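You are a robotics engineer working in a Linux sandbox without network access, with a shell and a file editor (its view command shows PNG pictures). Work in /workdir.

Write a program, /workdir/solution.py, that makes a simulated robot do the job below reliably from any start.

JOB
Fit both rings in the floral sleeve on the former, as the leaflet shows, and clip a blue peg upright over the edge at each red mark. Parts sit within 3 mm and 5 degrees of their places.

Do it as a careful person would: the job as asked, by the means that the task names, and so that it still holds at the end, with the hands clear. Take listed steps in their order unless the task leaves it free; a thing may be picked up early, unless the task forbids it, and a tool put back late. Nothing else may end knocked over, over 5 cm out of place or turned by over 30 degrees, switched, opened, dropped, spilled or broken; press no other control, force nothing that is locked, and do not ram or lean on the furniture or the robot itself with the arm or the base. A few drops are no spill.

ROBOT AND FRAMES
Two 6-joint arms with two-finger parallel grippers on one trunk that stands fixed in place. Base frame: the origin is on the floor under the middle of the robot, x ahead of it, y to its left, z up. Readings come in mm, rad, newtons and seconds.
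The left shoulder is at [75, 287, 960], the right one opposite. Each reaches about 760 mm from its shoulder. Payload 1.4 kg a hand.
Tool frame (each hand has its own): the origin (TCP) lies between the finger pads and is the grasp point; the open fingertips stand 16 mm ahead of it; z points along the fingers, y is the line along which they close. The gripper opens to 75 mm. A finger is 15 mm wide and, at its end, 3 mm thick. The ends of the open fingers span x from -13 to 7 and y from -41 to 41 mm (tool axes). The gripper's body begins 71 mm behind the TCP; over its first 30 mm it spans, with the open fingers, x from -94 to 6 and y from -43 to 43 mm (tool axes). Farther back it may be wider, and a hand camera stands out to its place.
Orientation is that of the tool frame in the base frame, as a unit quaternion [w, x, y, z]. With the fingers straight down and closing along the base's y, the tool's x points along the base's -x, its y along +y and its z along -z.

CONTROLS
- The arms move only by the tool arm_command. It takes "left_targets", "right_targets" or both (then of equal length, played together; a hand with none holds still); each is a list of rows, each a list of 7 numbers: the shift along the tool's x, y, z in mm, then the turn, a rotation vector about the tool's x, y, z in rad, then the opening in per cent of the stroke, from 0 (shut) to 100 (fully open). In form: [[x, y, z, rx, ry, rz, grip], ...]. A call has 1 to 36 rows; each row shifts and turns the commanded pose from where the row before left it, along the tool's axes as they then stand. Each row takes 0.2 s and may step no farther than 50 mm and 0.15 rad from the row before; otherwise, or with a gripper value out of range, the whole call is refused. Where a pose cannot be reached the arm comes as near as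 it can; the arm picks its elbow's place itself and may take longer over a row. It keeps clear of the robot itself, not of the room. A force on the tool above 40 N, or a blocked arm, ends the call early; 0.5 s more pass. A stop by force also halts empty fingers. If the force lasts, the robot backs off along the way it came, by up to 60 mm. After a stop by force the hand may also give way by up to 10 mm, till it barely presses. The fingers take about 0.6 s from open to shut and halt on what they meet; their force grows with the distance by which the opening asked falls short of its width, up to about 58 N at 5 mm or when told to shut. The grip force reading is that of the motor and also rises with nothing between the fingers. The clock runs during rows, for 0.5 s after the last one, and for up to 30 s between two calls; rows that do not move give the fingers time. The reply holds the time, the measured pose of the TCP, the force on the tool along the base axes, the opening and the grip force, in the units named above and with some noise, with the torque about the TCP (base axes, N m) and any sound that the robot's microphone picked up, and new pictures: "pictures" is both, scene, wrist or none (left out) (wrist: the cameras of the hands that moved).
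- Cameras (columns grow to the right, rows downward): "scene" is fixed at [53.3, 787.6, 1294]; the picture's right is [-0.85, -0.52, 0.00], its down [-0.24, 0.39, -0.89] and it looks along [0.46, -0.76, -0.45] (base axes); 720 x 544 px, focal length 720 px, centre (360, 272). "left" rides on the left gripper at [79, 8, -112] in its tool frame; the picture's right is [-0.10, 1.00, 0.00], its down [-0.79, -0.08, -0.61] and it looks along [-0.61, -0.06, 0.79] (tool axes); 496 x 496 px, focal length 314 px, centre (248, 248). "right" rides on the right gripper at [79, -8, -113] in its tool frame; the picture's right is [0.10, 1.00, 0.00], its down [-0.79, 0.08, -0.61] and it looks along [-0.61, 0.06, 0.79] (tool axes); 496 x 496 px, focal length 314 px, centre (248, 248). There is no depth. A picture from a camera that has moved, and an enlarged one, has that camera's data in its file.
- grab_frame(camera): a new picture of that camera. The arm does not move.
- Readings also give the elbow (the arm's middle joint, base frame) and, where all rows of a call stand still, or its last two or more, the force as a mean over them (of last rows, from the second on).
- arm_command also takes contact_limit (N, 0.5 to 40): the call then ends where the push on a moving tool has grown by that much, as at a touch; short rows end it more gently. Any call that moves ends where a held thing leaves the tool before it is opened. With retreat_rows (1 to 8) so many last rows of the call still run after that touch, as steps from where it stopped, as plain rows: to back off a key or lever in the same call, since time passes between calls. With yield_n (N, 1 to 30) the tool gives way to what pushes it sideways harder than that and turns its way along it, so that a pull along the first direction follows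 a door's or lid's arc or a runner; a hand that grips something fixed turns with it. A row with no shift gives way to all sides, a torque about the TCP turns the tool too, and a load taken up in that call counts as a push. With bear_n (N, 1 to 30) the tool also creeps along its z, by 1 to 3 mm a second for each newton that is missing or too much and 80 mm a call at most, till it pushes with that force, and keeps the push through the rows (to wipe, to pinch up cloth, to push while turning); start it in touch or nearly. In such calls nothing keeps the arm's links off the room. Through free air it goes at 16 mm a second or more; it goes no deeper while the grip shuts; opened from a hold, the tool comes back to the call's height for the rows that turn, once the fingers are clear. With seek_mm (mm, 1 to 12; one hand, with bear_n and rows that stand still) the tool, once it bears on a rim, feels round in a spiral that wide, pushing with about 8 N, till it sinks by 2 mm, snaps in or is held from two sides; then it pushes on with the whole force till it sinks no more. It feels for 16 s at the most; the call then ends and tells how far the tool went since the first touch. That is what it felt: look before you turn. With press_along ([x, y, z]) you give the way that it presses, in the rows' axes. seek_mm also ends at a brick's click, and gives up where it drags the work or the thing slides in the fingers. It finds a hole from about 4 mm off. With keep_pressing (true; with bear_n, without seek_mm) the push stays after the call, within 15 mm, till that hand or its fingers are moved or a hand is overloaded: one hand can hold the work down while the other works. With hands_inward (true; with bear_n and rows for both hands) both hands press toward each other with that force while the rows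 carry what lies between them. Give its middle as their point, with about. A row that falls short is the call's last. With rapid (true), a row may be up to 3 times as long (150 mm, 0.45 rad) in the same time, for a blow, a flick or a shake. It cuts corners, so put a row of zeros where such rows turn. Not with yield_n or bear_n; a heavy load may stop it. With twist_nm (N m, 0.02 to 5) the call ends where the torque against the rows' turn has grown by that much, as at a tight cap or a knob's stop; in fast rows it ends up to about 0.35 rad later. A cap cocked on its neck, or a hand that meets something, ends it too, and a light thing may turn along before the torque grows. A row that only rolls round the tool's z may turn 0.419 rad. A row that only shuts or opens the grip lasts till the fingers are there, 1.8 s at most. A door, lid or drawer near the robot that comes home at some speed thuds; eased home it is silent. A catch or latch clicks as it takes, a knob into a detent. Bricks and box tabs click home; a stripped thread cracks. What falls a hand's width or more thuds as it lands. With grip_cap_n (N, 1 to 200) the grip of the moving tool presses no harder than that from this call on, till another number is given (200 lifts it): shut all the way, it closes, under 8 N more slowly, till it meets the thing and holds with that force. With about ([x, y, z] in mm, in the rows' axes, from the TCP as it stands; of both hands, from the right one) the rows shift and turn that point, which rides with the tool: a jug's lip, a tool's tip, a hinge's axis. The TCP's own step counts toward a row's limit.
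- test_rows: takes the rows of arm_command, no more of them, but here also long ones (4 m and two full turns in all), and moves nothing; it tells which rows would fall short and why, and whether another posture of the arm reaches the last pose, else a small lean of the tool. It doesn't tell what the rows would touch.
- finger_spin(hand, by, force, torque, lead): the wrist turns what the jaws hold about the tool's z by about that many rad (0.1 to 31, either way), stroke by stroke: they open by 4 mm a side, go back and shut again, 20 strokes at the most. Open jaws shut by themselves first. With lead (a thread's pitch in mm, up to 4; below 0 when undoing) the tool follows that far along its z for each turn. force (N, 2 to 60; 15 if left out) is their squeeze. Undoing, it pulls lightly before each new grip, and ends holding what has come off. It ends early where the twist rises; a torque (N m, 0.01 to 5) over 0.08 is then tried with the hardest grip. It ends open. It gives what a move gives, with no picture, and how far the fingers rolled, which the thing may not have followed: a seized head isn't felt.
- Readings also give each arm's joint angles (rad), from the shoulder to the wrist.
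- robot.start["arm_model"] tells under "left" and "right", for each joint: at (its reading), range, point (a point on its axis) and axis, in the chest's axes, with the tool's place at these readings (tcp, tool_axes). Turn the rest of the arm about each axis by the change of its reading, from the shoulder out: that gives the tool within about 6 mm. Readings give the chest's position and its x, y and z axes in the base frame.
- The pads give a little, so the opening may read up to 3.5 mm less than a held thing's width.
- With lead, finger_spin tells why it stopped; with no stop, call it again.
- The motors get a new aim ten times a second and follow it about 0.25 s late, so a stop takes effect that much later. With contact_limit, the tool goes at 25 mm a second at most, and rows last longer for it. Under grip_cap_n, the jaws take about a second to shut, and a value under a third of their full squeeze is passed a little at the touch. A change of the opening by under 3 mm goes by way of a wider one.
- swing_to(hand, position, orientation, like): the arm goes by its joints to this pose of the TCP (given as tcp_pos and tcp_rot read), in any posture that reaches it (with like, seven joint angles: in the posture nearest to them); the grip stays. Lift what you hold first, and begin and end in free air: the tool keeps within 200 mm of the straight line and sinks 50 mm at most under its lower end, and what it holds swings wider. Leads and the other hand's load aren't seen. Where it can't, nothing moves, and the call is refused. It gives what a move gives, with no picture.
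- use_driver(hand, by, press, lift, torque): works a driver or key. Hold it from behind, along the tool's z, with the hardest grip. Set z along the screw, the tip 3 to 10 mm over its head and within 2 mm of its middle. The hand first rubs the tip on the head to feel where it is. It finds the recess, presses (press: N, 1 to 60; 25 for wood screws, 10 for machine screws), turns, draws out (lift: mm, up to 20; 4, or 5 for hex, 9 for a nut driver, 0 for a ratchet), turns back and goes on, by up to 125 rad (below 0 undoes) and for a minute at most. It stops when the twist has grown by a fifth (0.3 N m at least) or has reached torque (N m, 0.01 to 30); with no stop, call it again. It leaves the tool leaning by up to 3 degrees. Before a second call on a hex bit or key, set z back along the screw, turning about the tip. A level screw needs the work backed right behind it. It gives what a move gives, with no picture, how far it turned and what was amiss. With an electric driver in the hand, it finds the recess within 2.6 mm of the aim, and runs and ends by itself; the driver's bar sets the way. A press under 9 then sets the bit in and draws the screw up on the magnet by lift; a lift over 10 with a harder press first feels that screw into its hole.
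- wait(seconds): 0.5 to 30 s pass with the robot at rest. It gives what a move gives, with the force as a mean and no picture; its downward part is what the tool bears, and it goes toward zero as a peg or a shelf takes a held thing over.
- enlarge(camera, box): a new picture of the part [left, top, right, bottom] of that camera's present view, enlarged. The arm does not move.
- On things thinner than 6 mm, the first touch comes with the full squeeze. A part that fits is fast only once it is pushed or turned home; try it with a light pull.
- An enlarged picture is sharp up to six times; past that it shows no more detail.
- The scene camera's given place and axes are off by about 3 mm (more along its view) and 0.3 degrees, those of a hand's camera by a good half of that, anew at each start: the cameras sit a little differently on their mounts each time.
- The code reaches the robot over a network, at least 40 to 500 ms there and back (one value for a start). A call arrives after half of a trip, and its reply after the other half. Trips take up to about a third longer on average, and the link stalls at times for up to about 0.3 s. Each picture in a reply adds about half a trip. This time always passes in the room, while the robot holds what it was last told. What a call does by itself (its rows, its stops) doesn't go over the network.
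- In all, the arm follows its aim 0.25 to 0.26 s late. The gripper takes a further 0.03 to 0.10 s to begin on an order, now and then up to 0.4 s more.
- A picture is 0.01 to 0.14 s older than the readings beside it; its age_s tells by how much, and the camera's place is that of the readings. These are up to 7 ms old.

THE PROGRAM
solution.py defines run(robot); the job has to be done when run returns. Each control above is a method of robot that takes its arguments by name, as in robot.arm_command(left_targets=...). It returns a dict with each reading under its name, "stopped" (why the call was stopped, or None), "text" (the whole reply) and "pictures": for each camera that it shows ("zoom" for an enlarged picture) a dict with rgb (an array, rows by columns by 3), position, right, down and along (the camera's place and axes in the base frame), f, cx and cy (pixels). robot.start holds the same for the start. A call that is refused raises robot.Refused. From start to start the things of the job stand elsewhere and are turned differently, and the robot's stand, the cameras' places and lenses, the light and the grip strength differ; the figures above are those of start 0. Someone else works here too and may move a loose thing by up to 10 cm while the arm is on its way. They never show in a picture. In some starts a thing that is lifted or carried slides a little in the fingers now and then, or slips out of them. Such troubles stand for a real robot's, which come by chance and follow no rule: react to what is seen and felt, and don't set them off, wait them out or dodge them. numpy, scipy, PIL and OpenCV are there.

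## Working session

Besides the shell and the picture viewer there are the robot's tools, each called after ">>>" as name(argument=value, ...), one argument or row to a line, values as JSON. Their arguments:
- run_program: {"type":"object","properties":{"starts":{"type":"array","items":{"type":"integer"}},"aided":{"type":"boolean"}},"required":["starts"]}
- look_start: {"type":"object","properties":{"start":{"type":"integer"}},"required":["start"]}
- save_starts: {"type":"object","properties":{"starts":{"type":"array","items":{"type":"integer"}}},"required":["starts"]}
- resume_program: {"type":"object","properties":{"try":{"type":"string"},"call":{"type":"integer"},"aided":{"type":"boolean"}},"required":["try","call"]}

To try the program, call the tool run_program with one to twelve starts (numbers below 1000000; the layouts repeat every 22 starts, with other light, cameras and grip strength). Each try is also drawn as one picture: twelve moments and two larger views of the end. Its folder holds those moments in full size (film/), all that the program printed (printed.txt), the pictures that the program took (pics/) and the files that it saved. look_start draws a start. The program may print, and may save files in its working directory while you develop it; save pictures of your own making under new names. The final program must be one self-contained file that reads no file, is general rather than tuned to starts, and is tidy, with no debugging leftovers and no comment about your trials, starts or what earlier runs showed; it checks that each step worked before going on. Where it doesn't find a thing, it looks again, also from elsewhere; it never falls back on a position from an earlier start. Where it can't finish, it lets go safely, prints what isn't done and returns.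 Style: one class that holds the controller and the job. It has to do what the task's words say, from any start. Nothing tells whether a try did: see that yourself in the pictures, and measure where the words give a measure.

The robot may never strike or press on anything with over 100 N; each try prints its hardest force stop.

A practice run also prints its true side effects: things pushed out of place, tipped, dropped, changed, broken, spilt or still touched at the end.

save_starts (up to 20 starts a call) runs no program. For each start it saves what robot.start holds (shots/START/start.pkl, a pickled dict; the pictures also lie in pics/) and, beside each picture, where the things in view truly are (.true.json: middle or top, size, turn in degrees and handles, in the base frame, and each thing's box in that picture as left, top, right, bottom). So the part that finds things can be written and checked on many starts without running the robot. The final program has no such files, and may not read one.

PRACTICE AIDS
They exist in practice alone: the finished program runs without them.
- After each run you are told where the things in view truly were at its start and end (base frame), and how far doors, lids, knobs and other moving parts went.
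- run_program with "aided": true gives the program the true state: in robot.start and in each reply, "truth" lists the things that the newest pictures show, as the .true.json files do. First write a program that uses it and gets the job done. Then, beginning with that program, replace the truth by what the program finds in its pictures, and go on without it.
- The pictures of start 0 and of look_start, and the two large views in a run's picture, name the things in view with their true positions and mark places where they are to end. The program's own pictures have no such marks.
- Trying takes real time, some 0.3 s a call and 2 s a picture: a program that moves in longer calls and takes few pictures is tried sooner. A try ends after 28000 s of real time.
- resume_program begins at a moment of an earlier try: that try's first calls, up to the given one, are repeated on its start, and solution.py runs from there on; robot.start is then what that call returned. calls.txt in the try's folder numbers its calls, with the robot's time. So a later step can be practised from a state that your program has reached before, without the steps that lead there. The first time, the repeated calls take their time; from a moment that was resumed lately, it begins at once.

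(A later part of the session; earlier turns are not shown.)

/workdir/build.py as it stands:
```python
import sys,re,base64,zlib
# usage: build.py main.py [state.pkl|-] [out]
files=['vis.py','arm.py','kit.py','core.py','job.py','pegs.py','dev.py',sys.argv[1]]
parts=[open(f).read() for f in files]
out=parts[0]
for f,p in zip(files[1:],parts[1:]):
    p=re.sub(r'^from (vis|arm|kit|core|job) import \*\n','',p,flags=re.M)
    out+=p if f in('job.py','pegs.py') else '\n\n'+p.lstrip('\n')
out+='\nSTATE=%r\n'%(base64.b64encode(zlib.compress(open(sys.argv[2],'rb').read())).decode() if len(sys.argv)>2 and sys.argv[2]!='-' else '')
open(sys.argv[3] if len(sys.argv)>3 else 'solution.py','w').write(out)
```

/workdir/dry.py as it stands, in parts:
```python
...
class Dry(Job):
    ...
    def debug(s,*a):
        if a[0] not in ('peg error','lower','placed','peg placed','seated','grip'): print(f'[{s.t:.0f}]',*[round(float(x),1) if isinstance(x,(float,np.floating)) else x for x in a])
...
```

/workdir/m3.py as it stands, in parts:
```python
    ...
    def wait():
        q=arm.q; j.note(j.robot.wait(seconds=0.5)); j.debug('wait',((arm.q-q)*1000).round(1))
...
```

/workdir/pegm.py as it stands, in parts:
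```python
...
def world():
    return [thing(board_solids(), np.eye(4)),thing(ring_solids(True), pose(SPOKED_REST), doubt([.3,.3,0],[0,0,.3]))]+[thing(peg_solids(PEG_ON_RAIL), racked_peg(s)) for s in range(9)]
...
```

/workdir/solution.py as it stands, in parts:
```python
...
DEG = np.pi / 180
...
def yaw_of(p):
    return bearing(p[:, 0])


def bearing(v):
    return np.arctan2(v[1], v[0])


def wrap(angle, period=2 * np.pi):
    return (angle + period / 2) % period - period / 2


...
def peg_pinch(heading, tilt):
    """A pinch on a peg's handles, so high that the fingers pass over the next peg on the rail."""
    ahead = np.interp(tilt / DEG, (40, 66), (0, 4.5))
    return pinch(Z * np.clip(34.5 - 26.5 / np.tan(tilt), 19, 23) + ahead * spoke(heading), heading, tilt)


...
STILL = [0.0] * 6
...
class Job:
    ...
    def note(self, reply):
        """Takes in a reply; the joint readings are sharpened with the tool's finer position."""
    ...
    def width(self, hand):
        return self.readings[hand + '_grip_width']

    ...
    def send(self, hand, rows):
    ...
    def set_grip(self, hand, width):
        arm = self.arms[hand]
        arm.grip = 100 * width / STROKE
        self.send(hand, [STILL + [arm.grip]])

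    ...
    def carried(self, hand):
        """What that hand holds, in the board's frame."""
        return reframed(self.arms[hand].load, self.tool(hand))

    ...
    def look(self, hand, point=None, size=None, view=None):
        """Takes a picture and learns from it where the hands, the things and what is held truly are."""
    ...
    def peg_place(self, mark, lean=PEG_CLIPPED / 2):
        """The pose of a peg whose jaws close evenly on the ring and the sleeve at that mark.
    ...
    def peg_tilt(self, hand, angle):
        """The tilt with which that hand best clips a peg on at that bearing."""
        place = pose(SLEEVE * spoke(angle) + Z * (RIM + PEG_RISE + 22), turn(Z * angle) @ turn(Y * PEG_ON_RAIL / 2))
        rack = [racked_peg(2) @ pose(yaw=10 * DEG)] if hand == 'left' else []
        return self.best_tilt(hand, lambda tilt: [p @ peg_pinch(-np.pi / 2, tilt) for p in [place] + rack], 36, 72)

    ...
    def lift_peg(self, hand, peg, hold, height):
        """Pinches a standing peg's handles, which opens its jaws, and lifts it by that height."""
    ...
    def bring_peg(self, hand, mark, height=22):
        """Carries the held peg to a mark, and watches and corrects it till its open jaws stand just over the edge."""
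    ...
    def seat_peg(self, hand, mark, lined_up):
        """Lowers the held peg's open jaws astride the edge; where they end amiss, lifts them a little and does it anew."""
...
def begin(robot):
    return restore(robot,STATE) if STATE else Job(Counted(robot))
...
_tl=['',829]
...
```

```bash
cd /workdir; for r in 027_start0 027_start1 028_start0 028_start1 029_start1 031_start11 032_start11; do echo == $r; awk '/^def run\(robot\)/{f=1} f' runs/$r/solution.py | grep -v STATE | cut -c1-200 | head -30 | md5sum; done; for r in 027_start0 028_start0 029_start1; do awk '/^def run\(robot\)/{f=1} f' runs/$r/solution.py | grep -v STATE | cut -c1-200 | head -34;  grep -h "EXP\|PHASE" runs/$r/log.txt runs/$r/printed.txt | cut -c1-160 | head -30; done
```

```text
== 027_start0
684f28dbb51ed91d25189bc9061b7ad0  -
== 027_start1
684f28dbb51ed91d25189bc9061b7ad0  -
== 028_start0
55f82e1a9628ebe8d189fcd18469c0ee  -
== 028_start1
55f82e1a9628ebe8d189fcd18469c0ee  -
== 029_start1
1e71b1c5eb5d3b0fe4a7be99353aee1e  -
== 031_start11
37a670918529dcceb994ef70a804460f  -
== 032_start11
a1d206b243d0476e05336be8c89601bb  -
def run(robot):
    j=begin(robot); out=open('exp.txt','w',buffering=1)
    rng=np.random.default_rng(1)
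    for hand,q0 in (('right',[0.625,0.80,0.883,0.456,1.412,-0.176]),('left',[0.404,0.80,0.86,0.763,1.939,0.416])):
        arm=j.arms[hand]; q0=np.array(q0); home=arm.q.copy()
        j.swing(hand,q0)
        def J(q=None):
            T,Jm=forward(arm.chain,arm.q if q is None else q); return carry(T[:3,:3]@CORNER)@Jm
        def z(q): return apply(forward(arm.chain,q)[0],CORNER)[2]
        def two(dz,q):
            q=q.copy()
            p0=apply(forward(arm.chain,q)[0],CORNER); out_=unit((p0-arm.chain.points[0])*[1,1,0])
            for _ in range(3):
                e=p0+Z*dz-apply(forward(arm.chain,q)[0],CORNER); A=np.array([out_,Z])@J(q)[:3,2:4]
                q[2:4]+=np.linalg.solve(A,[e@out_,e[2]])
            return q
        for rep in range(7):
            for kind in ('B5','B10','B20','B2.5','N5','D5','E5'):
                top=q0+rng.normal(0,0.004,6)*[0,0,1,1,0,0]
                j.play(hand,[two(12,top)]); j.play(hand,[top,top])
                start=arm.q.copy(); goal=two(-20,start); pace=float(kind[1:]); n=int(20/pace)
                base=arm.aim.copy(); mask=np.array([0,0,1,1,0,0])
                steps=np.linspace(start,goal,n+1)[1:]
                lead=FRICTION*np.sign(goal-start)*(kind[0]=='B')
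                aims=[base*(1-mask)+mask*(s+lead) for s in steps]
                way=mask*np.sign(goal-start)
                if kind[0]=='D': aims+=[aims[-1]+way*a for a in (0.02,-0.016,0.012,-0.006,0)]
                if kind[0]=='E': aims+=[aims[-1]+mask*a for a in (0.02,-0.016,0.012,-0.006,0)]
                j.play(hand,aims); qs=[arm.q.copy()]
                for w in (0.5,1.0): j.note(j.robot.wait(seconds=w)); qs.append(arm.q.copy())
                print(hand,kind,*np.round([z(q)-z(goal) for q in qs],2),*np.round(np.concatenate([(arm.aim-q)[1:4]*1e3 for q in [start]*0+qs]),1),*np.round((base-start)[1:4]*1e3,1),file=out)
        j.swing(hand,home)

def run(robot):
    j=begin(robot); out=open('exp.txt','w',buffering=1)
    rng=np.random.default_rng(1)
    for hand,q0 in (('right',[0.625,0.78,0.883,0.456,1.412,-0.176]),('left',[0.404,0.78,0.86,0.763,1.939,0.416])):
        arm=j.arms[hand]; q0=np.array(q0); home=arm.q.copy()
        if hand=='right':
            l=j.arms['left']; q=l.q.copy(); q[0]+=0.0
            try: j.swing('left',inverse(l.chain,pose([330,330,1030],tool_axes(0,15*DEG)))[0])
            except Exception as e: print(e)
            left_home=l.q.copy()
        j.swing(hand,q0)
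        def J(q=None):
            T,Jm=forward(arm.chain,arm.q if q is None else q); return carry(T[:3,:3]@CORNER)@Jm
        def z(q): return apply(forward(arm.chain,q)[0],CORNER)[2]
        def two(dz,q,ds):
            q=q.copy()
            p0=apply(forward(arm.chain,q)[0],CORNER); out_=unit((p0-arm.chain.points[0])*[1,1,0]); q[1]+=ds
            for _ in range(4):
                e=p0+Z*dz-apply(forward(arm.chain,q)[0],CORNER); A=np.array([out_,Z])@J(q)[:3,2:4]
                q[2:4]+=np.linalg.solve(A,[e@out_,e[2]])
            return q
        for rep in range(8):
            for ds,n in ((0,4),(12,4),(24,4),(24,2),(-15,4),(-15,2)):
                mid=q0+rng.normal(0,0.004,6)*[0,0,1,1,0,0]
                top=two(12,mid,-ds*0.6e-3); low=two(-20,mid,ds*1e-3)
                lead=FRICTION*np.sign(low-mid)*(np.abs(low-mid)>3e-3)
                j.play(hand,[top-lead]*2)
                j.play(hand,list(np.linspace(top,mid,n+1)[1:]+lead)); a=arm.q.copy()
                j.play(hand,list(np.linspace(mid,low,n+1)[1:]+lead)); b=arm.q.copy()
                print(hand,f'{ds}/{n}',*np.round([z(a)-z(mid),z(b)-z(low)],2),*np.round((low-mid)[1:4]*1e3),*np.round((mid+lead-a)[1:4]*1e3,1),*np.round((low+lead-b)[1:4]*1e3,1),file=out)
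        if hand=='right': j.swing(hand,inverse(arm.chain,pose([330,-300,1030],tool_axes(0,15*DEG)))[0])

def run(robot):
    j=begin(robot); hand='right'; arm=j.arms[hand]
    def T(): return forward(arm.chain,arm.q)[0]
    for tag,row in (('x .04',[.04,0,0,0,0,0]),('x -.04',[-.04,0,0,0,0,0]),('rz .0004',[0,0,0,0,0,.0004]),('rz -.0004',[0,0,0,0,0,-.0004]),('rz .00004',[0,0,0,0,0,.00004])):
        a=T()
        for _ in range(8 if '00004' not in tag else 24): j.note(j.robot.arm_command(right_targets=[row+[100]]*36))
        s=inv(a)@T(); print(tag,s[:3,3],rotvec(s[:3,:3])*1e3)
    # drift with exact rows, out and back
    q0=inverse(arm.chain,pose([450,-300,1030],tool_axes(0,45*DEG)))[0]; j.swing(hand,q0); rng=np.random.default_rng(0)
    for rep in range(12):
        for _ in range(4):
            q1=q0+rng.uniform(-1,1,6)*[.3,.1,.2,.3,.4,.6]
            j.play(hand,list(np.linspace(q0,q1,16)[1:])+list(np.linspace(q1,q0-0.04,14)[1:])+list(np.linspace(q0-0.04,q0,5)[1:]))
        e=offset(forward(arm.chain,q0)[0],T()); print(rep,e[:3],e[3:]*1e3)
```

```bash
cd /workdir; for r in 031_start11 032_start11 034_start1; do echo == $r; awk '/^def run\(robot\)/{f=1} f' runs/$r/solution.py | grep -v STATE | cut -c1-170 | head -28;  cat runs/$r/printed.txt | cut -c1-160 | head -22; done
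```

```text
== 031_start11
def run(robot):
    j=begin(robot); out=open('exp.txt','w',buffering=1)
    r=robot.test_rows(right_targets=[[0,0,0,0,0,0,100]]); print({k:(v if k!='text' else v[:200]) for k,v in r.items()})
    hand='right'; arm=j.arms[hand]
    j.swing('left',inverse(j.arms['left'].chain,pose([330,330,1030],tool_axes(0,15*DEG)))[0])
    def z(q): return apply(forward(arm.chain,q)[0],CORNER)[2]
    def two(dz,q,ds):
        q=q.copy(); T,Jm=forward(arm.chain,q)
        p0=apply(T,CORNER); out_=unit((p0-arm.chain.points[0])*[1,1,0]); q[1]+=ds
        for _ in range(4):
            T,Jm=forward(arm.chain,q)
            e=p0+Z*dz-apply(T,CORNER); A=np.array([out_,Z])@(carry(T[:3,:3]@CORNER)@Jm)[:3,2:4]
            q[2:4]+=np.linalg.solve(A,[e@out_,e[2]])
        return q
    def sample(tag,goal,secs=3.2):
        t0=j.readings['time_s']; rows=[]
        while True:
            rows.append((j.readings['time_s']-t0,z(arm.q)-z(goal),*((arm.q-arm.aim)[1:4]*1e3)))
            if rows[-1][0]>secs: break
            j.note(robot.enlarge(camera=hand,box=[200,200,290,290]))
        rows=np.array(rows); print('#',tag,'spare',round(inverse(arm.chain,forward(arm.chain,arm.q)[0])[1]),file=out)
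        for n,c in zip('tzsew',rows.T): print(n,' '.join(f'{v:5.1f}' for v in c),file=out)
    for q0 in ([0.625,0.875,0.82,0.49,1.39,-0.176],):
        q0=np.array(q0); j.swing(hand,q0)
        for rep in range(2):
            top=two(14,q0,0.012); j.follow(hand,[top-[0,.1,0,0,0,0],top],20); 
            if rep==0: sample('top',top)
            j.follow(hand,[q0],8); sample('mid',q0)
{'stopped': None, 'text': 'every row is in reach', 'every row is in reach': '', 'pictures': {}}
== 032_start11
def run(robot):
    j=begin(robot); out=open('exp.txt','w',buffering=1)
    hand='right'; arm=j.arms[hand]
    for r in (j.robot.grab_frame(camera=hand), j.robot.enlarge(camera=hand,box=[200,200,290,290])):
        print({k:(v if k not in('text','pictures','truth') else str(v)[:300] if k=='text' else '') for k,v in r.items()}, {k:v for p in r['pictures'].values() for k,v in 
    j.swing('left',inverse(j.arms['left'].chain,pose([330,330,1030],tool_axes(0,15*DEG)))[0])
    def z(q): return apply(forward(arm.chain,q)[0],CORNER)[2]
    def two(dz,q,ds):
        q=q.copy(); T,Jm=forward(arm.chain,q)
        p0=apply(T,CORNER); out_=unit((p0-arm.chain.points[0])*[1,1,0]); q[1]+=ds
        for _ in range(4):
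            T,Jm=forward(arm.chain,q)
            e=p0+Z*dz-apply(T,CORNER); A=np.array([out_,Z])@(carry(T[:3,:3]@CORNER)@Jm)[:3,2:4]
            q[2:4]+=np.linalg.solve(A,[e@out_,e[2]])
        return q
    def sample(tag,goal):
        q=arm.q.copy()
        print(tag,j.robot.count,z(q)-z(goal),*((q-arm.aim)[1:4]*1e3),file=out)
        for k in range(22):
            p=j.robot.enlarge(camera=hand,box=[200,200,290,290])['pictures']['zoom']
            T=pose(p['position'],Rotation.from_matrix(np.column_stack([p[k] for k in ('right','down','along')])).as_matrix())@inv(arm.mount)
            for _ in range(2):
                A,Jm=forward(arm.chain,q); q=q+np.linalg.solve(Jm,offset(T,A))
            print(tag,j.robot.count,z(q)-z(goal),*((q-arm.aim)[1:4]*1e3),file=out)
            _time.sleep(0.03 if k<14 else 0.2)
        j.note(j.robot.wait(seconds=0.5)); q=arm.q
        print(tag,j.robot.count,z(q)-z(goal),*((q-arm.aim)[1:4]*1e3),file=out)
    q0=np.array([0.625,0.875,0.82,0.49,1.39,-0.176]); j.swing(hand,q0)
{'stopped': None, 'text': 'taken', 'taken': '', 'truth': '', 'pictures': ''} {'position': array([ 175.4, -476.3, 1131.1]), 'right': array([-0.09,  1.  , -0.01])
{'stopped': None, 'text': '5.51 times; it has an f, cx and cy of its own', '5.51 times; it has an f, cx and cy of its own': '', 'truth': '', 'pictures': ''} {'p
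== 034_start1
def run(robot):
    j=begin(robot); hand='right'; arm=j.arms[hand]
    j.survey(); j.stand_by('left')
    j.straddle_peg(hand,8,j.rail_hold(hand,8,j.world[8].pose,50*DEG))
    def call(tag,rows,**o):
        t=j.readings['time_s']; r=j.note(j.robot.arm_command(right_targets=rows,**o))
        print(tag,o,'dt',round(r['time_s']-t,2),'w',j.width(hand),'F',r['right_finger_force'],[l for l in r['text'].split('\n') if not l.startswith(('left','right','time'
    for cap in (12,8,6,5,4,3,2,1):
        call('shut',[STILL+[0]],grip_cap_n=200)
        call(' cap',[STILL+[0]],grip_cap_n=cap)
        call(' more',[STILL+[0]]*3)
        call(' open',[STILL+[37]])
    call('shut',[STILL+[0]],grip_cap_n=200)
    for w in (3.1,6.2,9.3,12.4,15.5,18.6): call(f' to {w}',[STILL+[w/.75]])
    for n in (3,6,12):
        call('shut',[STILL+[0]]); call(f' ramp{n}',[STILL+[w/.75] for w in np.linspace(7,13,n)])

shut {'grip_cap_n': 200} dt 1.0 w 6.4 F 56.1 ['heard: thud']
 cap {'grip_cap_n': 12} dt 1.2 w 6.9 F 14.9 []
 more {} dt 1.2 w 6.9 F 14.7 []
 open {} dt 1.0 w 28.0 F 0.0 []
shut {'grip_cap_n': 200} dt 0.9 w 6.3 F 55.7 []
 cap {'grip_cap_n': 8} dt 0.8 w 7.4 F 11.2 []
 more {} dt 1.1 w 7.4 F 11.4 []
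 open {} dt 1.0 w 27.1 F 0.0 []
shut {'grip_cap_n': 200} dt 1.0 w 6.3 F 55.7 []
 cap {'grip_cap_n': 6} dt 0.7 w 7.5 F 8.1 []
 more {} dt 1.2 w 7.5 F 8.2 []
 open {} dt 0.9 w 27.5 F 0.0 []
shut {'grip_cap_n': 200} dt 1.0 w 5.9 F 55.8 []
 cap {'grip_cap_n': 5} dt 1.2 w 7.0 F 8.5 []
 more {} dt 1.2 w 7.0 F 8.1 []
 open {} dt 1.0 w 27.6 F 0.1 []
shut {'grip_cap_n': 200} dt 0.9 w 5.7 F 55.6 []
 cap {'grip_cap_n': 4} dt 1.3 w 7.2 F 8.0 []
 more {} dt 1.1 w 7.2 F 7.8 []
 open {} dt 1.0 w 27.4 F 0.0 []
shut {'grip_cap_n': 200} dt 0.9 w 5.9 F 55.7 []
 cap {'grip_cap_n': 3} dt 0.8 w 7.3 F 7.0 []
```

```bash
cd /workdir; cat > md.py <<'E'
def run(robot):
    j=begin(robot)
    widths=(7.4,10.5,13.6)
    plain=Job.let_go
    def let_go(self,hand,opening):
        if opening==28:
            arm=self.arms[hand]
            self.world[arm.held], arm.held, arm.load = self.carried(hand), None, None
            arm.grip=28/.75; self.debug('RELEASE')
            self.send(hand,[STILL+[w/.75] for w in (*widths,28)]); self.debug('RELEASED')
        else: plain(self,hand,opening)
    Job.let_go=let_go
    j.run()
    if len(j.clipped)<9 or _tl[1]>834: return
    hand,mark='right',3; arm=j.arms[hand]
    tilt=j.peg_tilt(hand,yaw_of(j.peg_place(mark))).tilt
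    def level():
        t=j.readings['truth']; t=t.get('things',[]) if isinstance(t,dict) else t
        c=[x for x in t if x['name']=='spoked ring'][0]['centre']; f=yaw_of(j.world['spoked'].pose)
        z={int(round((wrap(bearing(np.array(x['centre'])-c)-f)/DEG-20)/40))%9+10*(x['name']!='blue peg'):x['centre'][2] for x in t if x['name'].startswith('blue peg')}
        return {k:v for k,v in z.items() if k%10!=3}
    def phase(tag,*secs):
        a=level()
        for s in secs: j.note(j.robot.wait(seconds=s))
        b=level(); j.debug('PHASE',tag,sum(secs),'s rise',np.mean([b[k]-a[k] for k in a if k in b]),'w',j.width(hand),'F',j.readings['right_finger_force'])
    try:
        j.debug('##### EXP')
        j.look('left',Z*105,270); j.note(j.robot.wait(seconds=0.5)); phase('free',30,30)
        peg=j.clipped[mark]; j.lift_peg(hand,peg,peg_pinch(-np.pi/2,tilt),34); del j.clipped[mark]
        j.look('left',Z*105,270); j.note(j.robot.wait(seconds=0.5)); phase('aloft',20); phase('aloft',20)
        j.set_grip(hand,6.5); phase('aloft light',20); j.set_grip(hand,0)
        j.bring_peg(hand,mark); j.look('left',Z*105,270); j.seat_peg(hand,mark,True); phase('astride',15)
        for w in (7.5,8.2,8.9,9.6,10.3,11,12):
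            a=level(); j.set_grip(hand,w); b=level(); j.debug('PHASE opening',w,np.mean([b[k]-a[k] for k in a if k in b]))
            phase(f'at {w}',4)
            a=level(); j.set_grip(hand,0); b=level(); j.debug('PHASE shutting',w,np.mean([b[k]-a[k] for k in a if k in b]))
    except Trouble as t: print(t)
E
python3 build.py md.py; python3 -c "import ast;ast.parse(open('solution.py').read())"; cat job.py
```

```text
    # ------------------------------------------------------------ finding things

    def furnish(self):
        """The kit as it is laid out on its board."""
        flat = doubt([0.3, 0.3, 0], [0, 0, 0.2])
        self.world = {'board': thing(board_solids(), np.eye(4)),
                      'former': thing(former_solids(), np.eye(4), doubt([0.5, 0.5, 0], [0, 0, 1]), flat),
                      'plain': thing(ring_solids(False), pose(PLAIN_REST), doubt([1, 1, 0], 0), flat),
                      'spoked': thing(ring_solids(True), pose(SPOKED_REST), doubt([1, 1, 0], [0, 0, 1]), flat)}
        self.world.update({slot: thing(peg_solids(PEG_ON_RAIL), racked_peg(slot)) for slot in range(9)})

    def board_from(self, hand, view):
        """Looks for the board in a picture, beginning at its row of blue pegs."""
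        arm = self.arms[hand]
        eye = forward(arm.chain, arm.q)[0] @ arm.mount
        rack = np.mean(PEG_SLOTS, 0)
        for pixels in blue_patches(view):
            points = cast(view, eye, pixels, BOARD_HEIGHT + rack[2])
            along = np.linalg.eigh(np.cov(points[:, :2].T))[1][:, 1]
            ends = np.percentile(points[:, :2] @ along, [1, 99])
            if not 150 < ends[1] - ends[0] < 450:
                continue
            middle = points.mean(0) + np.r_[along, 0] * (ends.mean() - points.mean(0)[:2] @ along)
            facing = wrap(bearing(along) + np.pi / 2, np.pi)
            for yaw in facing + np.array([0, -7, 7, 180]) * DEG:
                place = inv(pose(middle, yaw=yaw) @ pose(-rack)) @ eye
                lever = carry(place[:3, 3] - rack)
                camera = Rec(pose=place, doubt=lever @ doubt(12, 3) @ lever.T, screens=self.camera(hand).screens)
                result = fit(view, camera, list(self.world.values()))
                self.debug_look(hand, view, result)
                if found(result.things[0], 0.72, 200) and found(result.things[1], 0.8, 150):
                    yaw = yaw_of(eye @ inv(result.camera.pose))
                    self.board = pose(eye[:3, 3], yaw=yaw) @ pose(-result.camera.pose[:3, 3])
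                    self.learn(hand, result.camera.pose @ inv(arm.mount), result.camera.pose[:3, 3], result.camera.doubt)
                    return True
        return False

    def register(self, hand):
        """Ties the second arm's readings to the board; its first picture may lie far from where it is expected."""
        arm = self.arms[hand]
        for aside, distance in ((0, 480), (-15, 420), (15, 520)):
            self.go(hand, self.vantage(hand, np.array([-40, 0, 40.0]), aside * DEG, distance))
            view, camera = self.snap(hand), self.camera(hand)
            for pan, nod in sorted(product((0, -6, 6), (0, -6, 6)), key=np.linalg.norm):
                seed = moved(camera, camera.pose @ pose(axes=turn(np.array([nod, pan, 0]) * DEG)))
                result = self.match(hand, view, seed, self.world)
                self.debug_look(hand, view, result)
                if found(result.things['board'], 0.72, 150) and found(result.things['former'], 0.8, 120):
                    self.learn(hand, result.camera.pose @ inv(arm.mount), result.camera.pose[:3, 3], result.camera.doubt)
                    return view
        raise Trouble(f'the {hand} camera does not find the board')

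    def survey(self):
        """Finds the board, and ties both arms to it."""
        def scan(hand, y, heading):
            place = pose([330, y, BOARD_HEIGHT + 280], tool_axes(heading * DEG, 15 * DEG))
            self.swing(hand, inverse(self.arms[hand].chain, place)[0])
            return self.snap(hand)

        self.furnish()
        for arm in self.arms.values():
            arm.sightings.clear()
        calibrated = self.calibrate_camera('left', scan('left', 330, 0))
        for y, heading in ((-300, 10), (-340, 25), (-380, -5), (-200, 25), (-200, -15)):
            view = scan('right', y, heading)
            self.calibrate_camera('right', view)
            if self.board_from('right', view):
                break
        else:
            raise Trouble('the board is not found')
        view = self.register('left')
        if not calibrated:
            self.calibrate_camera('left', view)
        self.world['sleeve'] = thing(sleeve_solids(), pose(SLEEVE_REST), doubt([3, 3, 0], 0), doubt([0.3, 0.3, 0], 0))

    def sweep(self, hand, name, sight, radius):
        """Searches a picture for a thing that is not where it was: on the former, and on the board within that radius."""
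        item = self.world[name]
        grid = np.array(list(product(np.arange(-radius, radius + 1, 45.0), repeat=2)))
        height, unsure = (0, doubt([18, 18, 0], 0)) if name == 'sleeve' else (9, doubt([18, 18, 6], [4, 4, 0]))
        places = [(Z * HOME[name], doubt(4, [4, 4, 0]))]
        for x, y in grid[np.argsort(np.linalg.norm(grid, axis=1))]:
            place = item.pose[:3, 3] * [1, 1, 0] + [x, y, height]
            if np.hypot(x, y) < radius + 15 and np.hypot(*place[:2]) > 90:
                places.append((place, unsure))
        best = None
        for place, unsure in places:
            for yaw in np.array([0, 40, 80] if name == 'spoked' else [0]) * DEG:
                seed = moved(item, pose(place, yaw=yaw_of(item.pose) + yaw), unsure + doubt(0, [0, 0, 10 * (name == 'spoked')]))
                trial = self.match(hand, sight.view, sight.camera, {name: seed})
                if found(trial.things[name], 0.7, 100) and (best is None or trial.score > best.score):
                    best = trial
            if best and best.things[name].share > 0.93:
                break
        if best:
            self.debug_look(hand, sight.view, best)
            self.debug('FOUND', name, best.things[name].pose[:3, 3], lean_of(best.things[name].pose) / DEG)
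            self.world[name] = best.things[name]
        return best is not None

    def locate(self, hand, name):
        """Looks at a loose thing, and for it if it has been moved."""
        for aside, distance, radius in ((0, 400, 135), (20, 470, 180), (-20, 520, 270)):
            target = self.world[name].pose[:3, 3] * [1, 1, 0] + Z * 40
            self.travel(hand, self.vantage(hand, target, aside * DEG, distance, 45 * DEG))
            sight = self.look(hand)
            if sight.good and (found(self.world[name], 0.8, 100) or self.sweep(hand, name, sight, radius)):
                return
        raise Trouble(f'the {NAMES[name]} is not found')

    # ------------------------------------------------------------ picking up and setting down

    def descend(self, hand, goal, within, axes):
        """Comes straight down to just over the goal, and eases the finger tips onto it."""
        self.rise(hand, goal[2, 3] - self.tool(hand)[2, 3] + 2, pace=6)
        self.settle(hand, goal, within, CORNER, axes)

    def check_grip(self, hand, name, low, high):
        """Checks that the shut fingers have met something of that width."""
        self.debug('grip', self.width(hand), self.readings[hand + '_finger_force'])
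        if not low < self.width(hand) < high:
            raise Trouble(f'the fingers missed the {NAMES.get(name, "peg")}')

    def hold(self, hand, name, load, slack, slide, origin):
        """Records what the hand now holds (given in the tool's frame), how far it may slide, and where it came from."""
        arm = self.arms[hand]
        del self.world[name]
        lever = carry(load.pose[:3, 3] - CORNER)
        arm.held, arm.load, load.slack, load.slide = name, load, slack, lever @ slide @ lever.T
        arm.origin, arm.held_width = origin, self.width(hand)
        self.unsure_hold(hand, 1.2, 2.5)

    def unsure_hold(self, hand, shift, turn_deg):
        """Allows for the held thing having slid or turned between the finger tips."""
        load = self.arms[hand].load
        lever = carry(load.pose[:3, 3] - CORNER)
        load.doubt = lever @ doubt(shift, turn_deg) @ lever.T

    def take(self, hand, name, grasp, opening, widths):
        """Comes down on a thing from above, looks whether all is still in its place, and shuts the fingers on it."""
        self.arms[hand].grip = 100 * opening / STROKE
        before = self.world[name].pose
        self.travel(hand, raised(grasp, 55))
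        for height in (22, 0):
            self.look(hand)
            item = self.world[name]
            if not found(item, 0.62) or np.linalg.norm(item.pose[:3, 3] - before[:3, 3]) > 8:
                raise Trouble(f'the {NAMES[name]} has moved')
            if 'sleeve' in self.world and self.world['sleeve'].seen > 60 and not found(self.world['sleeve'], 0.4):
                raise Trouble('the sleeve has moved')
            goal = pose(item.pose[:3, 3] - before[:3, 3]) @ grasp
            if height:
                self.go(hand, raised(goal, height), pace=20)
        axes = tool_axes(bearing(goal[:3, 1]) - np.pi / 2, 0)
        self.settle(hand, raised(goal, 18), spread([2, 1.5, 6], 2), CORNER, axes)
        self.descend(hand, goal, spread([2, 1.5, 1.2], 1.5), axes)
        self.set_grip(hand, 0)
        self.check_grip(hand, name, *widths)
        tool = self.tool(hand)
        sideways = ((apply(tool, CORNER) - apply(goal, CORNER)) @ tool[:3, 1]) * tool[:3, 1]
        self.hold(hand, name, reframed(moved(item, pose(sideways) @ item.pose), inv(tool)), doubt(0.3, 0.3), doubt(3.5, 6), tool)

    def let_go(self, hand, opening):
        arm = self.arms[hand]
        self.world[arm.held], arm.held, arm.load = self.carried(hand), None, None
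        self.set_grip(hand, opening)

    def watch(self, hand, point, size, own=True):
        """Looks at what the hand holds with the other hand's camera, and with its own where asked or needed."""
        seen = False
        for eye in (hand, other(hand)) if own else (other(hand), hand):
            if eye != hand or not seen:
                self.look(eye, *((None, None) if eye == hand else (point, size)))
                seen |= found(self.arms[hand].load, 0.55, 15)
        if not seen:
            raise Trouble(f'the {NAMES.get(self.arms[hand].held, "peg")} is not seen in the fingers')

    def carrying_tilt(self, hand, radius, height, depth):
        """The least tilt of a pinch on a round edge that can be brought to that height on the former, and its heading."""
        headings = bearing(-self.shoulder(hand)) - np.array([35, 30, 25, 20]) * DEG
        body, former = hand_body(9, self.arms[hand].mount), self.world['former']
        body, posts = thing(body, np.eye(4)), thing(former.solids[2:], former.pose)
        for tilt, heading in product(np.arange(30, 80, 2) * DEG, headings):
            tool = rim_pinch(radius, height, depth, heading, tilt)
            if self.reach(hand, tool) > 22 and gap(moved(body, tool), posts) > 7:
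                return tilt, heading
        return 80 * DEG, headings[0]

    def rim_grasp(self, hand, name, radius, height, depth, tilts):
        """A pinch on a round thing's edge that is within reach and clear of its neighbours."""
        place = self.world[name].pose
        toward = bearing(place[:3, 3] - self.shoulder(hand)) - yaw_of(place)
        best = None
        for tilt in np.arange(min(tilts), tilts[1] + 1e-3, 3 * DEG):
            for aside in np.array([-12, -24, 0, -36, 12, -48, -60, -72]) * DEG:
                grasp = place @ rim_pinch(radius, height, depth, toward + aside, tilt)
                sunk = max(-apply(grasp, CORNER)[2], 0)
                grasp = raised(grasp, sunk)
                if self.reach(hand, grasp, raised(grasp, 55)) > 9:
                    room = min(self.clearance(hand, raised(grasp, 2 * (sunk > 0)), 22, name), 6)
                    if best is None or room > best[0] + 0.5:
                        best = room, grasp
            if best and best[0] >= 6:
                break
        if best is None or best[0] < 0.5:
            raise Trouble(f'the {NAMES[name]} cannot be reached')
        self.debug('plan', name, np.array(tilts) / DEG, best[0], np.arccos(-best[1][2, 2]) / DEG)
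        return best[1]

    def line_up(self, hand, goal, within, point, size):
        """Watches the held ring or sleeve and corrects the hand, till it stands at the pose that goal gives."""
        arm = self.arms[hand]
        for attempt in range(7):
            self.settle(hand, goal(), 0.75 * within, arm.load.pose[:3, 3])
            self.watch(hand, point, size, own=attempt % 3 == 0)
            error = offset(goal() @ arm.load.pose, self.carried(hand).pose)
            self.debug('lower', error[:3], error[3:] / DEG)
            if (np.abs(error) < within * (1 + attempt / 8)).all():
                return
        raise Trouble(f'the {NAMES[arm.held]} does not line up')

    def lower_round(self, hand, heading, height):
        """Carries the held ring or sleeve over the former's posts and down round them, nearly to that height.

        Returns the function that gives the tool's pose for a height of the part.
        """
        arm = self.arms[hand]

        def stage(z):
            load, middle = self.carried(hand).pose, self.world['former'].pose[:3, 3] + Z * z
            tool = pose(middle, turn(np.cross(load[:3, 2], Z)) @ load[:3, :3]) @ inv(arm.load.pose)
            tool = about(middle, Z * wrap(heading + np.pi / 2 - bearing(tool[:3, 1]))) @ tool
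            return self.leaned(hand, tool, middle, np.interp(z - height, (0, 40), (8, 20)))

        above = POST_TOP + 35
        start = self.carried(hand).pose[:3, 3]
        self.rise(hand, 25)
        self.go(hand, self.leaned(hand, raised(self.tool(hand), above - start[2] - 25), start + Z * above), stage(above))
        self.unsure_hold(hand, 1.5, 5)
        self.watch(hand, Z * 150, 420)
        self.go(hand, stage(above - 15), stage(100), stage(height + 12), pace=25)
        self.watch(hand, Z * 60, 260)
        return stage

    def set_down(self, hand, stage, height, within, point, size):
        """Lines the held part up at that height and lowers it home; where it lands on an edge, it is slid off it."""
        arm = self.arms[hand]
        home = HOME[arm.held]
        drawn_in = pose(1.0 * unit(self.shoulder(hand) * [1, 1, 0]))    # the hand strays outward as it sinks
        self.line_up(hand, lambda: drawn_in @ stage(height), within, point, size)
        self.rise(hand, home - 3.5 - self.carried(hand).pose[2, 3], pace=4)
        for _ in range(4):
            self.watch(hand, point, size, own=False)
            error = offset(stage(home) @ arm.load.pose, self.carried(hand).pose)
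            self.debug('seated', error[:3], error[3:] / DEG)
            if np.hypot(*error[:2]) < 2.2 and error[2] > -2.2:
                return
            self.settle(hand, stage(home - 1), spread([1, 1, 2.5], [1.5, 1.5, 4]), arm.load.pose[:3, 3], tries=2)

    # ------------------------------------------------------------ the rings and the sleeve

    def in_place(self, name, shift=2.6, lean=2.5):
        """Whether the last look found that part at its place on the former."""
        item = self.world[name]
        error = item.pose[:3, 3] + item.pose[:3, 2] * SLEEVE_HEIGHT / 2 * (name == 'sleeve')
        error = error - self.world['former'].pose[:3, 3] - Z * (HOME[name] + SLEEVE_HEIGHT / 2 * (name == 'sleeve'))
        self.debug('placed', name, error, lean_of(item.pose) / DEG, item.seen, item.share)
        return found(item, 0.55) and np.linalg.norm(error) < shift and lean_of(item.pose) < lean * DEG

    def confirm(self, hand, name, point, size):
        """Looks whether a part that was let go has come to its place."""
        for _ in range(2):
            self.look(hand, point, size)
            if self.in_place(name):
                return self.fitted.add(name)
        raise Trouble(f'the {NAMES[name]} is not in its place')

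    def fit_plain_ring(self):
        """Drops the plain ring round the former's step."""
        hand = 'left'
        tilt, heading = self.carrying_tilt(hand, RING, STEP_TOP + 7, 5)
        self.travel('right', self.vantage('right', Z * 80, 28 * DEG, 420))
        self.look('right')
        if self.arms[hand].held is None:
            self.locate(hand, 'sleeve')
            self.locate(hand, 'plain')
            if self.in_place('plain'):
                return self.fitted.add('plain')
            self.take(hand, 'plain', self.rim_grasp(hand, 'plain', RING, 0, 5, (tilt, 58 * DEG)), 22, (0.8, 4))
        stage = self.lower_round(hand, heading, STEP_TOP + 7.5)
        self.line_up(hand, lambda: stage(STEP_TOP + 7.5), spread([1, 1, 2], [0.9, 0.9, 5]), Z * 60, 260)
        self.let_go(hand, 9)
        self.world['plain'] = moved(self.world['plain'], raised(self.world['former'].pose, HOME['plain'] + 1),
                                    doubt([1, 1, 2], [1.5, 1.5, 0]))
        self.go(hand, self.leaned(hand, raised(self.tool(hand), 140), self.tool(hand)[:3, 3] + Z * 140), pace=30)
        self.confirm('right', 'plain', Z * 30, 220)

    def fit_sleeve(self):
        """Stands the sleeve on the former's ledge, round the plain ring."""
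        hand = 'left'
        tilt, heading = self.carrying_tilt(hand, SLEEVE, RIM + 10, 8)
        if self.arms[hand].held is None:
            self.locate(hand, 'sleeve')
            if self.in_place('sleeve'):
                return self.fitted.add('sleeve')
            grasp = self.rim_grasp(hand, 'sleeve', SLEEVE - 0.3, SLEEVE_HEIGHT, 8, (tilt, 72 * DEG))
            self.take(hand, 'sleeve', grasp, 16, (-1, 3))
        stage = self.lower_round(hand, heading, LEDGE + 9)
        self.set_down(hand, stage, LEDGE + 9, spread([1, 1, 2], [0.9, 0.9, 5]), Z * 70, 260)
        self.let_go(hand, 12)
        self.world['sleeve'].doubt = doubt(1, [1, 1, 0])
        self.world['sleeve'].slack = doubt([0.4, 0.4, 0.2], [0.1, 0.1, 0])
        self.rise(hand, 25)
        self.confirm('right', 'sleeve', Z * 70, 260)

    def hub_grasp(self, hand, seat):
        """A pinch on the spoked ring's hub with which it is best brought to its seat."""
        rest, facing = self.world['spoked'].pose, bearing(-self.shoulder(hand)) - yaw_of(seat)
        best, most = None, -np.inf
        for tilt, aside in product(range(26, 61, 2), (-5, 0, 5, -10)):
            hold = pinch(Z * 3.0, facing + aside * DEG, tilt * DEG)
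            spare = min(self.reach(hand, raised(seat @ hold, 10)), 24)
            if spare > most + 1 and self.reach(hand, rest @ hold) > 9 and self.clearance(hand, rest @ hold, 54, 'spoked') > 2:
                best, most = rest @ hold, spare
        if best is None:
            raise Trouble('the spoked ring cannot be reached')
        self.debug('hold', np.arccos(-best[2, 2]) / DEG, most)
        return best

    def fit_spoked_ring(self):
        """Lays the spoked ring in the sleeve's top, hub up, with its spokes in the posts' notches."""
        hand = 'right'
        arm = self.arms[hand]

        def seat(ring, z=SEAT):
            former = self.world['former'].pose
            middle = (former[:3, 3] + apply(self.world['sleeve'].pose, Z * SLEEVE_HEIGHT)) / 2
            return pose([*middle[:2], z], yaw=yaw_of(ring.pose) + wrap(yaw_of(former) - yaw_of(ring.pose), 120 * DEG))

        def stage(z):
            place = seat(self.carried(hand), z)
            return self.leaned(hand, place @ inv(arm.load.pose), place[:3, 3], np.interp(z - SEAT, (12, 45), (8, 20)))

        self.world.pop('plain', None)
        self.travel('left', self.vantage('left', Z * RIM, -8 * DEG, 400, 36 * DEG))
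        self.look('left')
        if arm.held is None:
            self.locate(hand, 'spoked')
            self.take(hand, 'spoked', self.hub_grasp(hand, seat(self.world['spoked'])), 54, (35, 42))
        self.rise(hand, 25)
        start = self.carried(hand).pose[:3, 3]
        lift = max(SEAT + 50 - start[2], 0)
        self.go(hand, self.leaned(hand, raised(self.tool(hand), lift), start + Z * lift), stage(SEAT + 45))
        self.unsure_hold(hand, 1.5, 3)
        self.watch(hand, Z * (RIM + 20), 260)
        self.go(hand, stage(SEAT + 20), pace=12)
        self.set_down(hand, stage, SEAT + 12, spread([0.9, 0.9, 3], 1.1), Z * RIM, 220)
        self.let_go(hand, 52)
        self.world['spoked'].doubt = doubt(1, 1)
        self.world['sleeve'].doubt = doubt([1, 1, 0.5], [0.5, 0.5, 0])
        self.rise(hand, 30)
        self.confirm('left', 'spoked', Z * RIM, 220)
        ring = self.world['spoked']
        ring.pose = ring.pose @ pose(yaw=120 * DEG * round((yaw_of(self.world['former'].pose) - yaw_of(ring.pose)) / (120 * DEG)))
```

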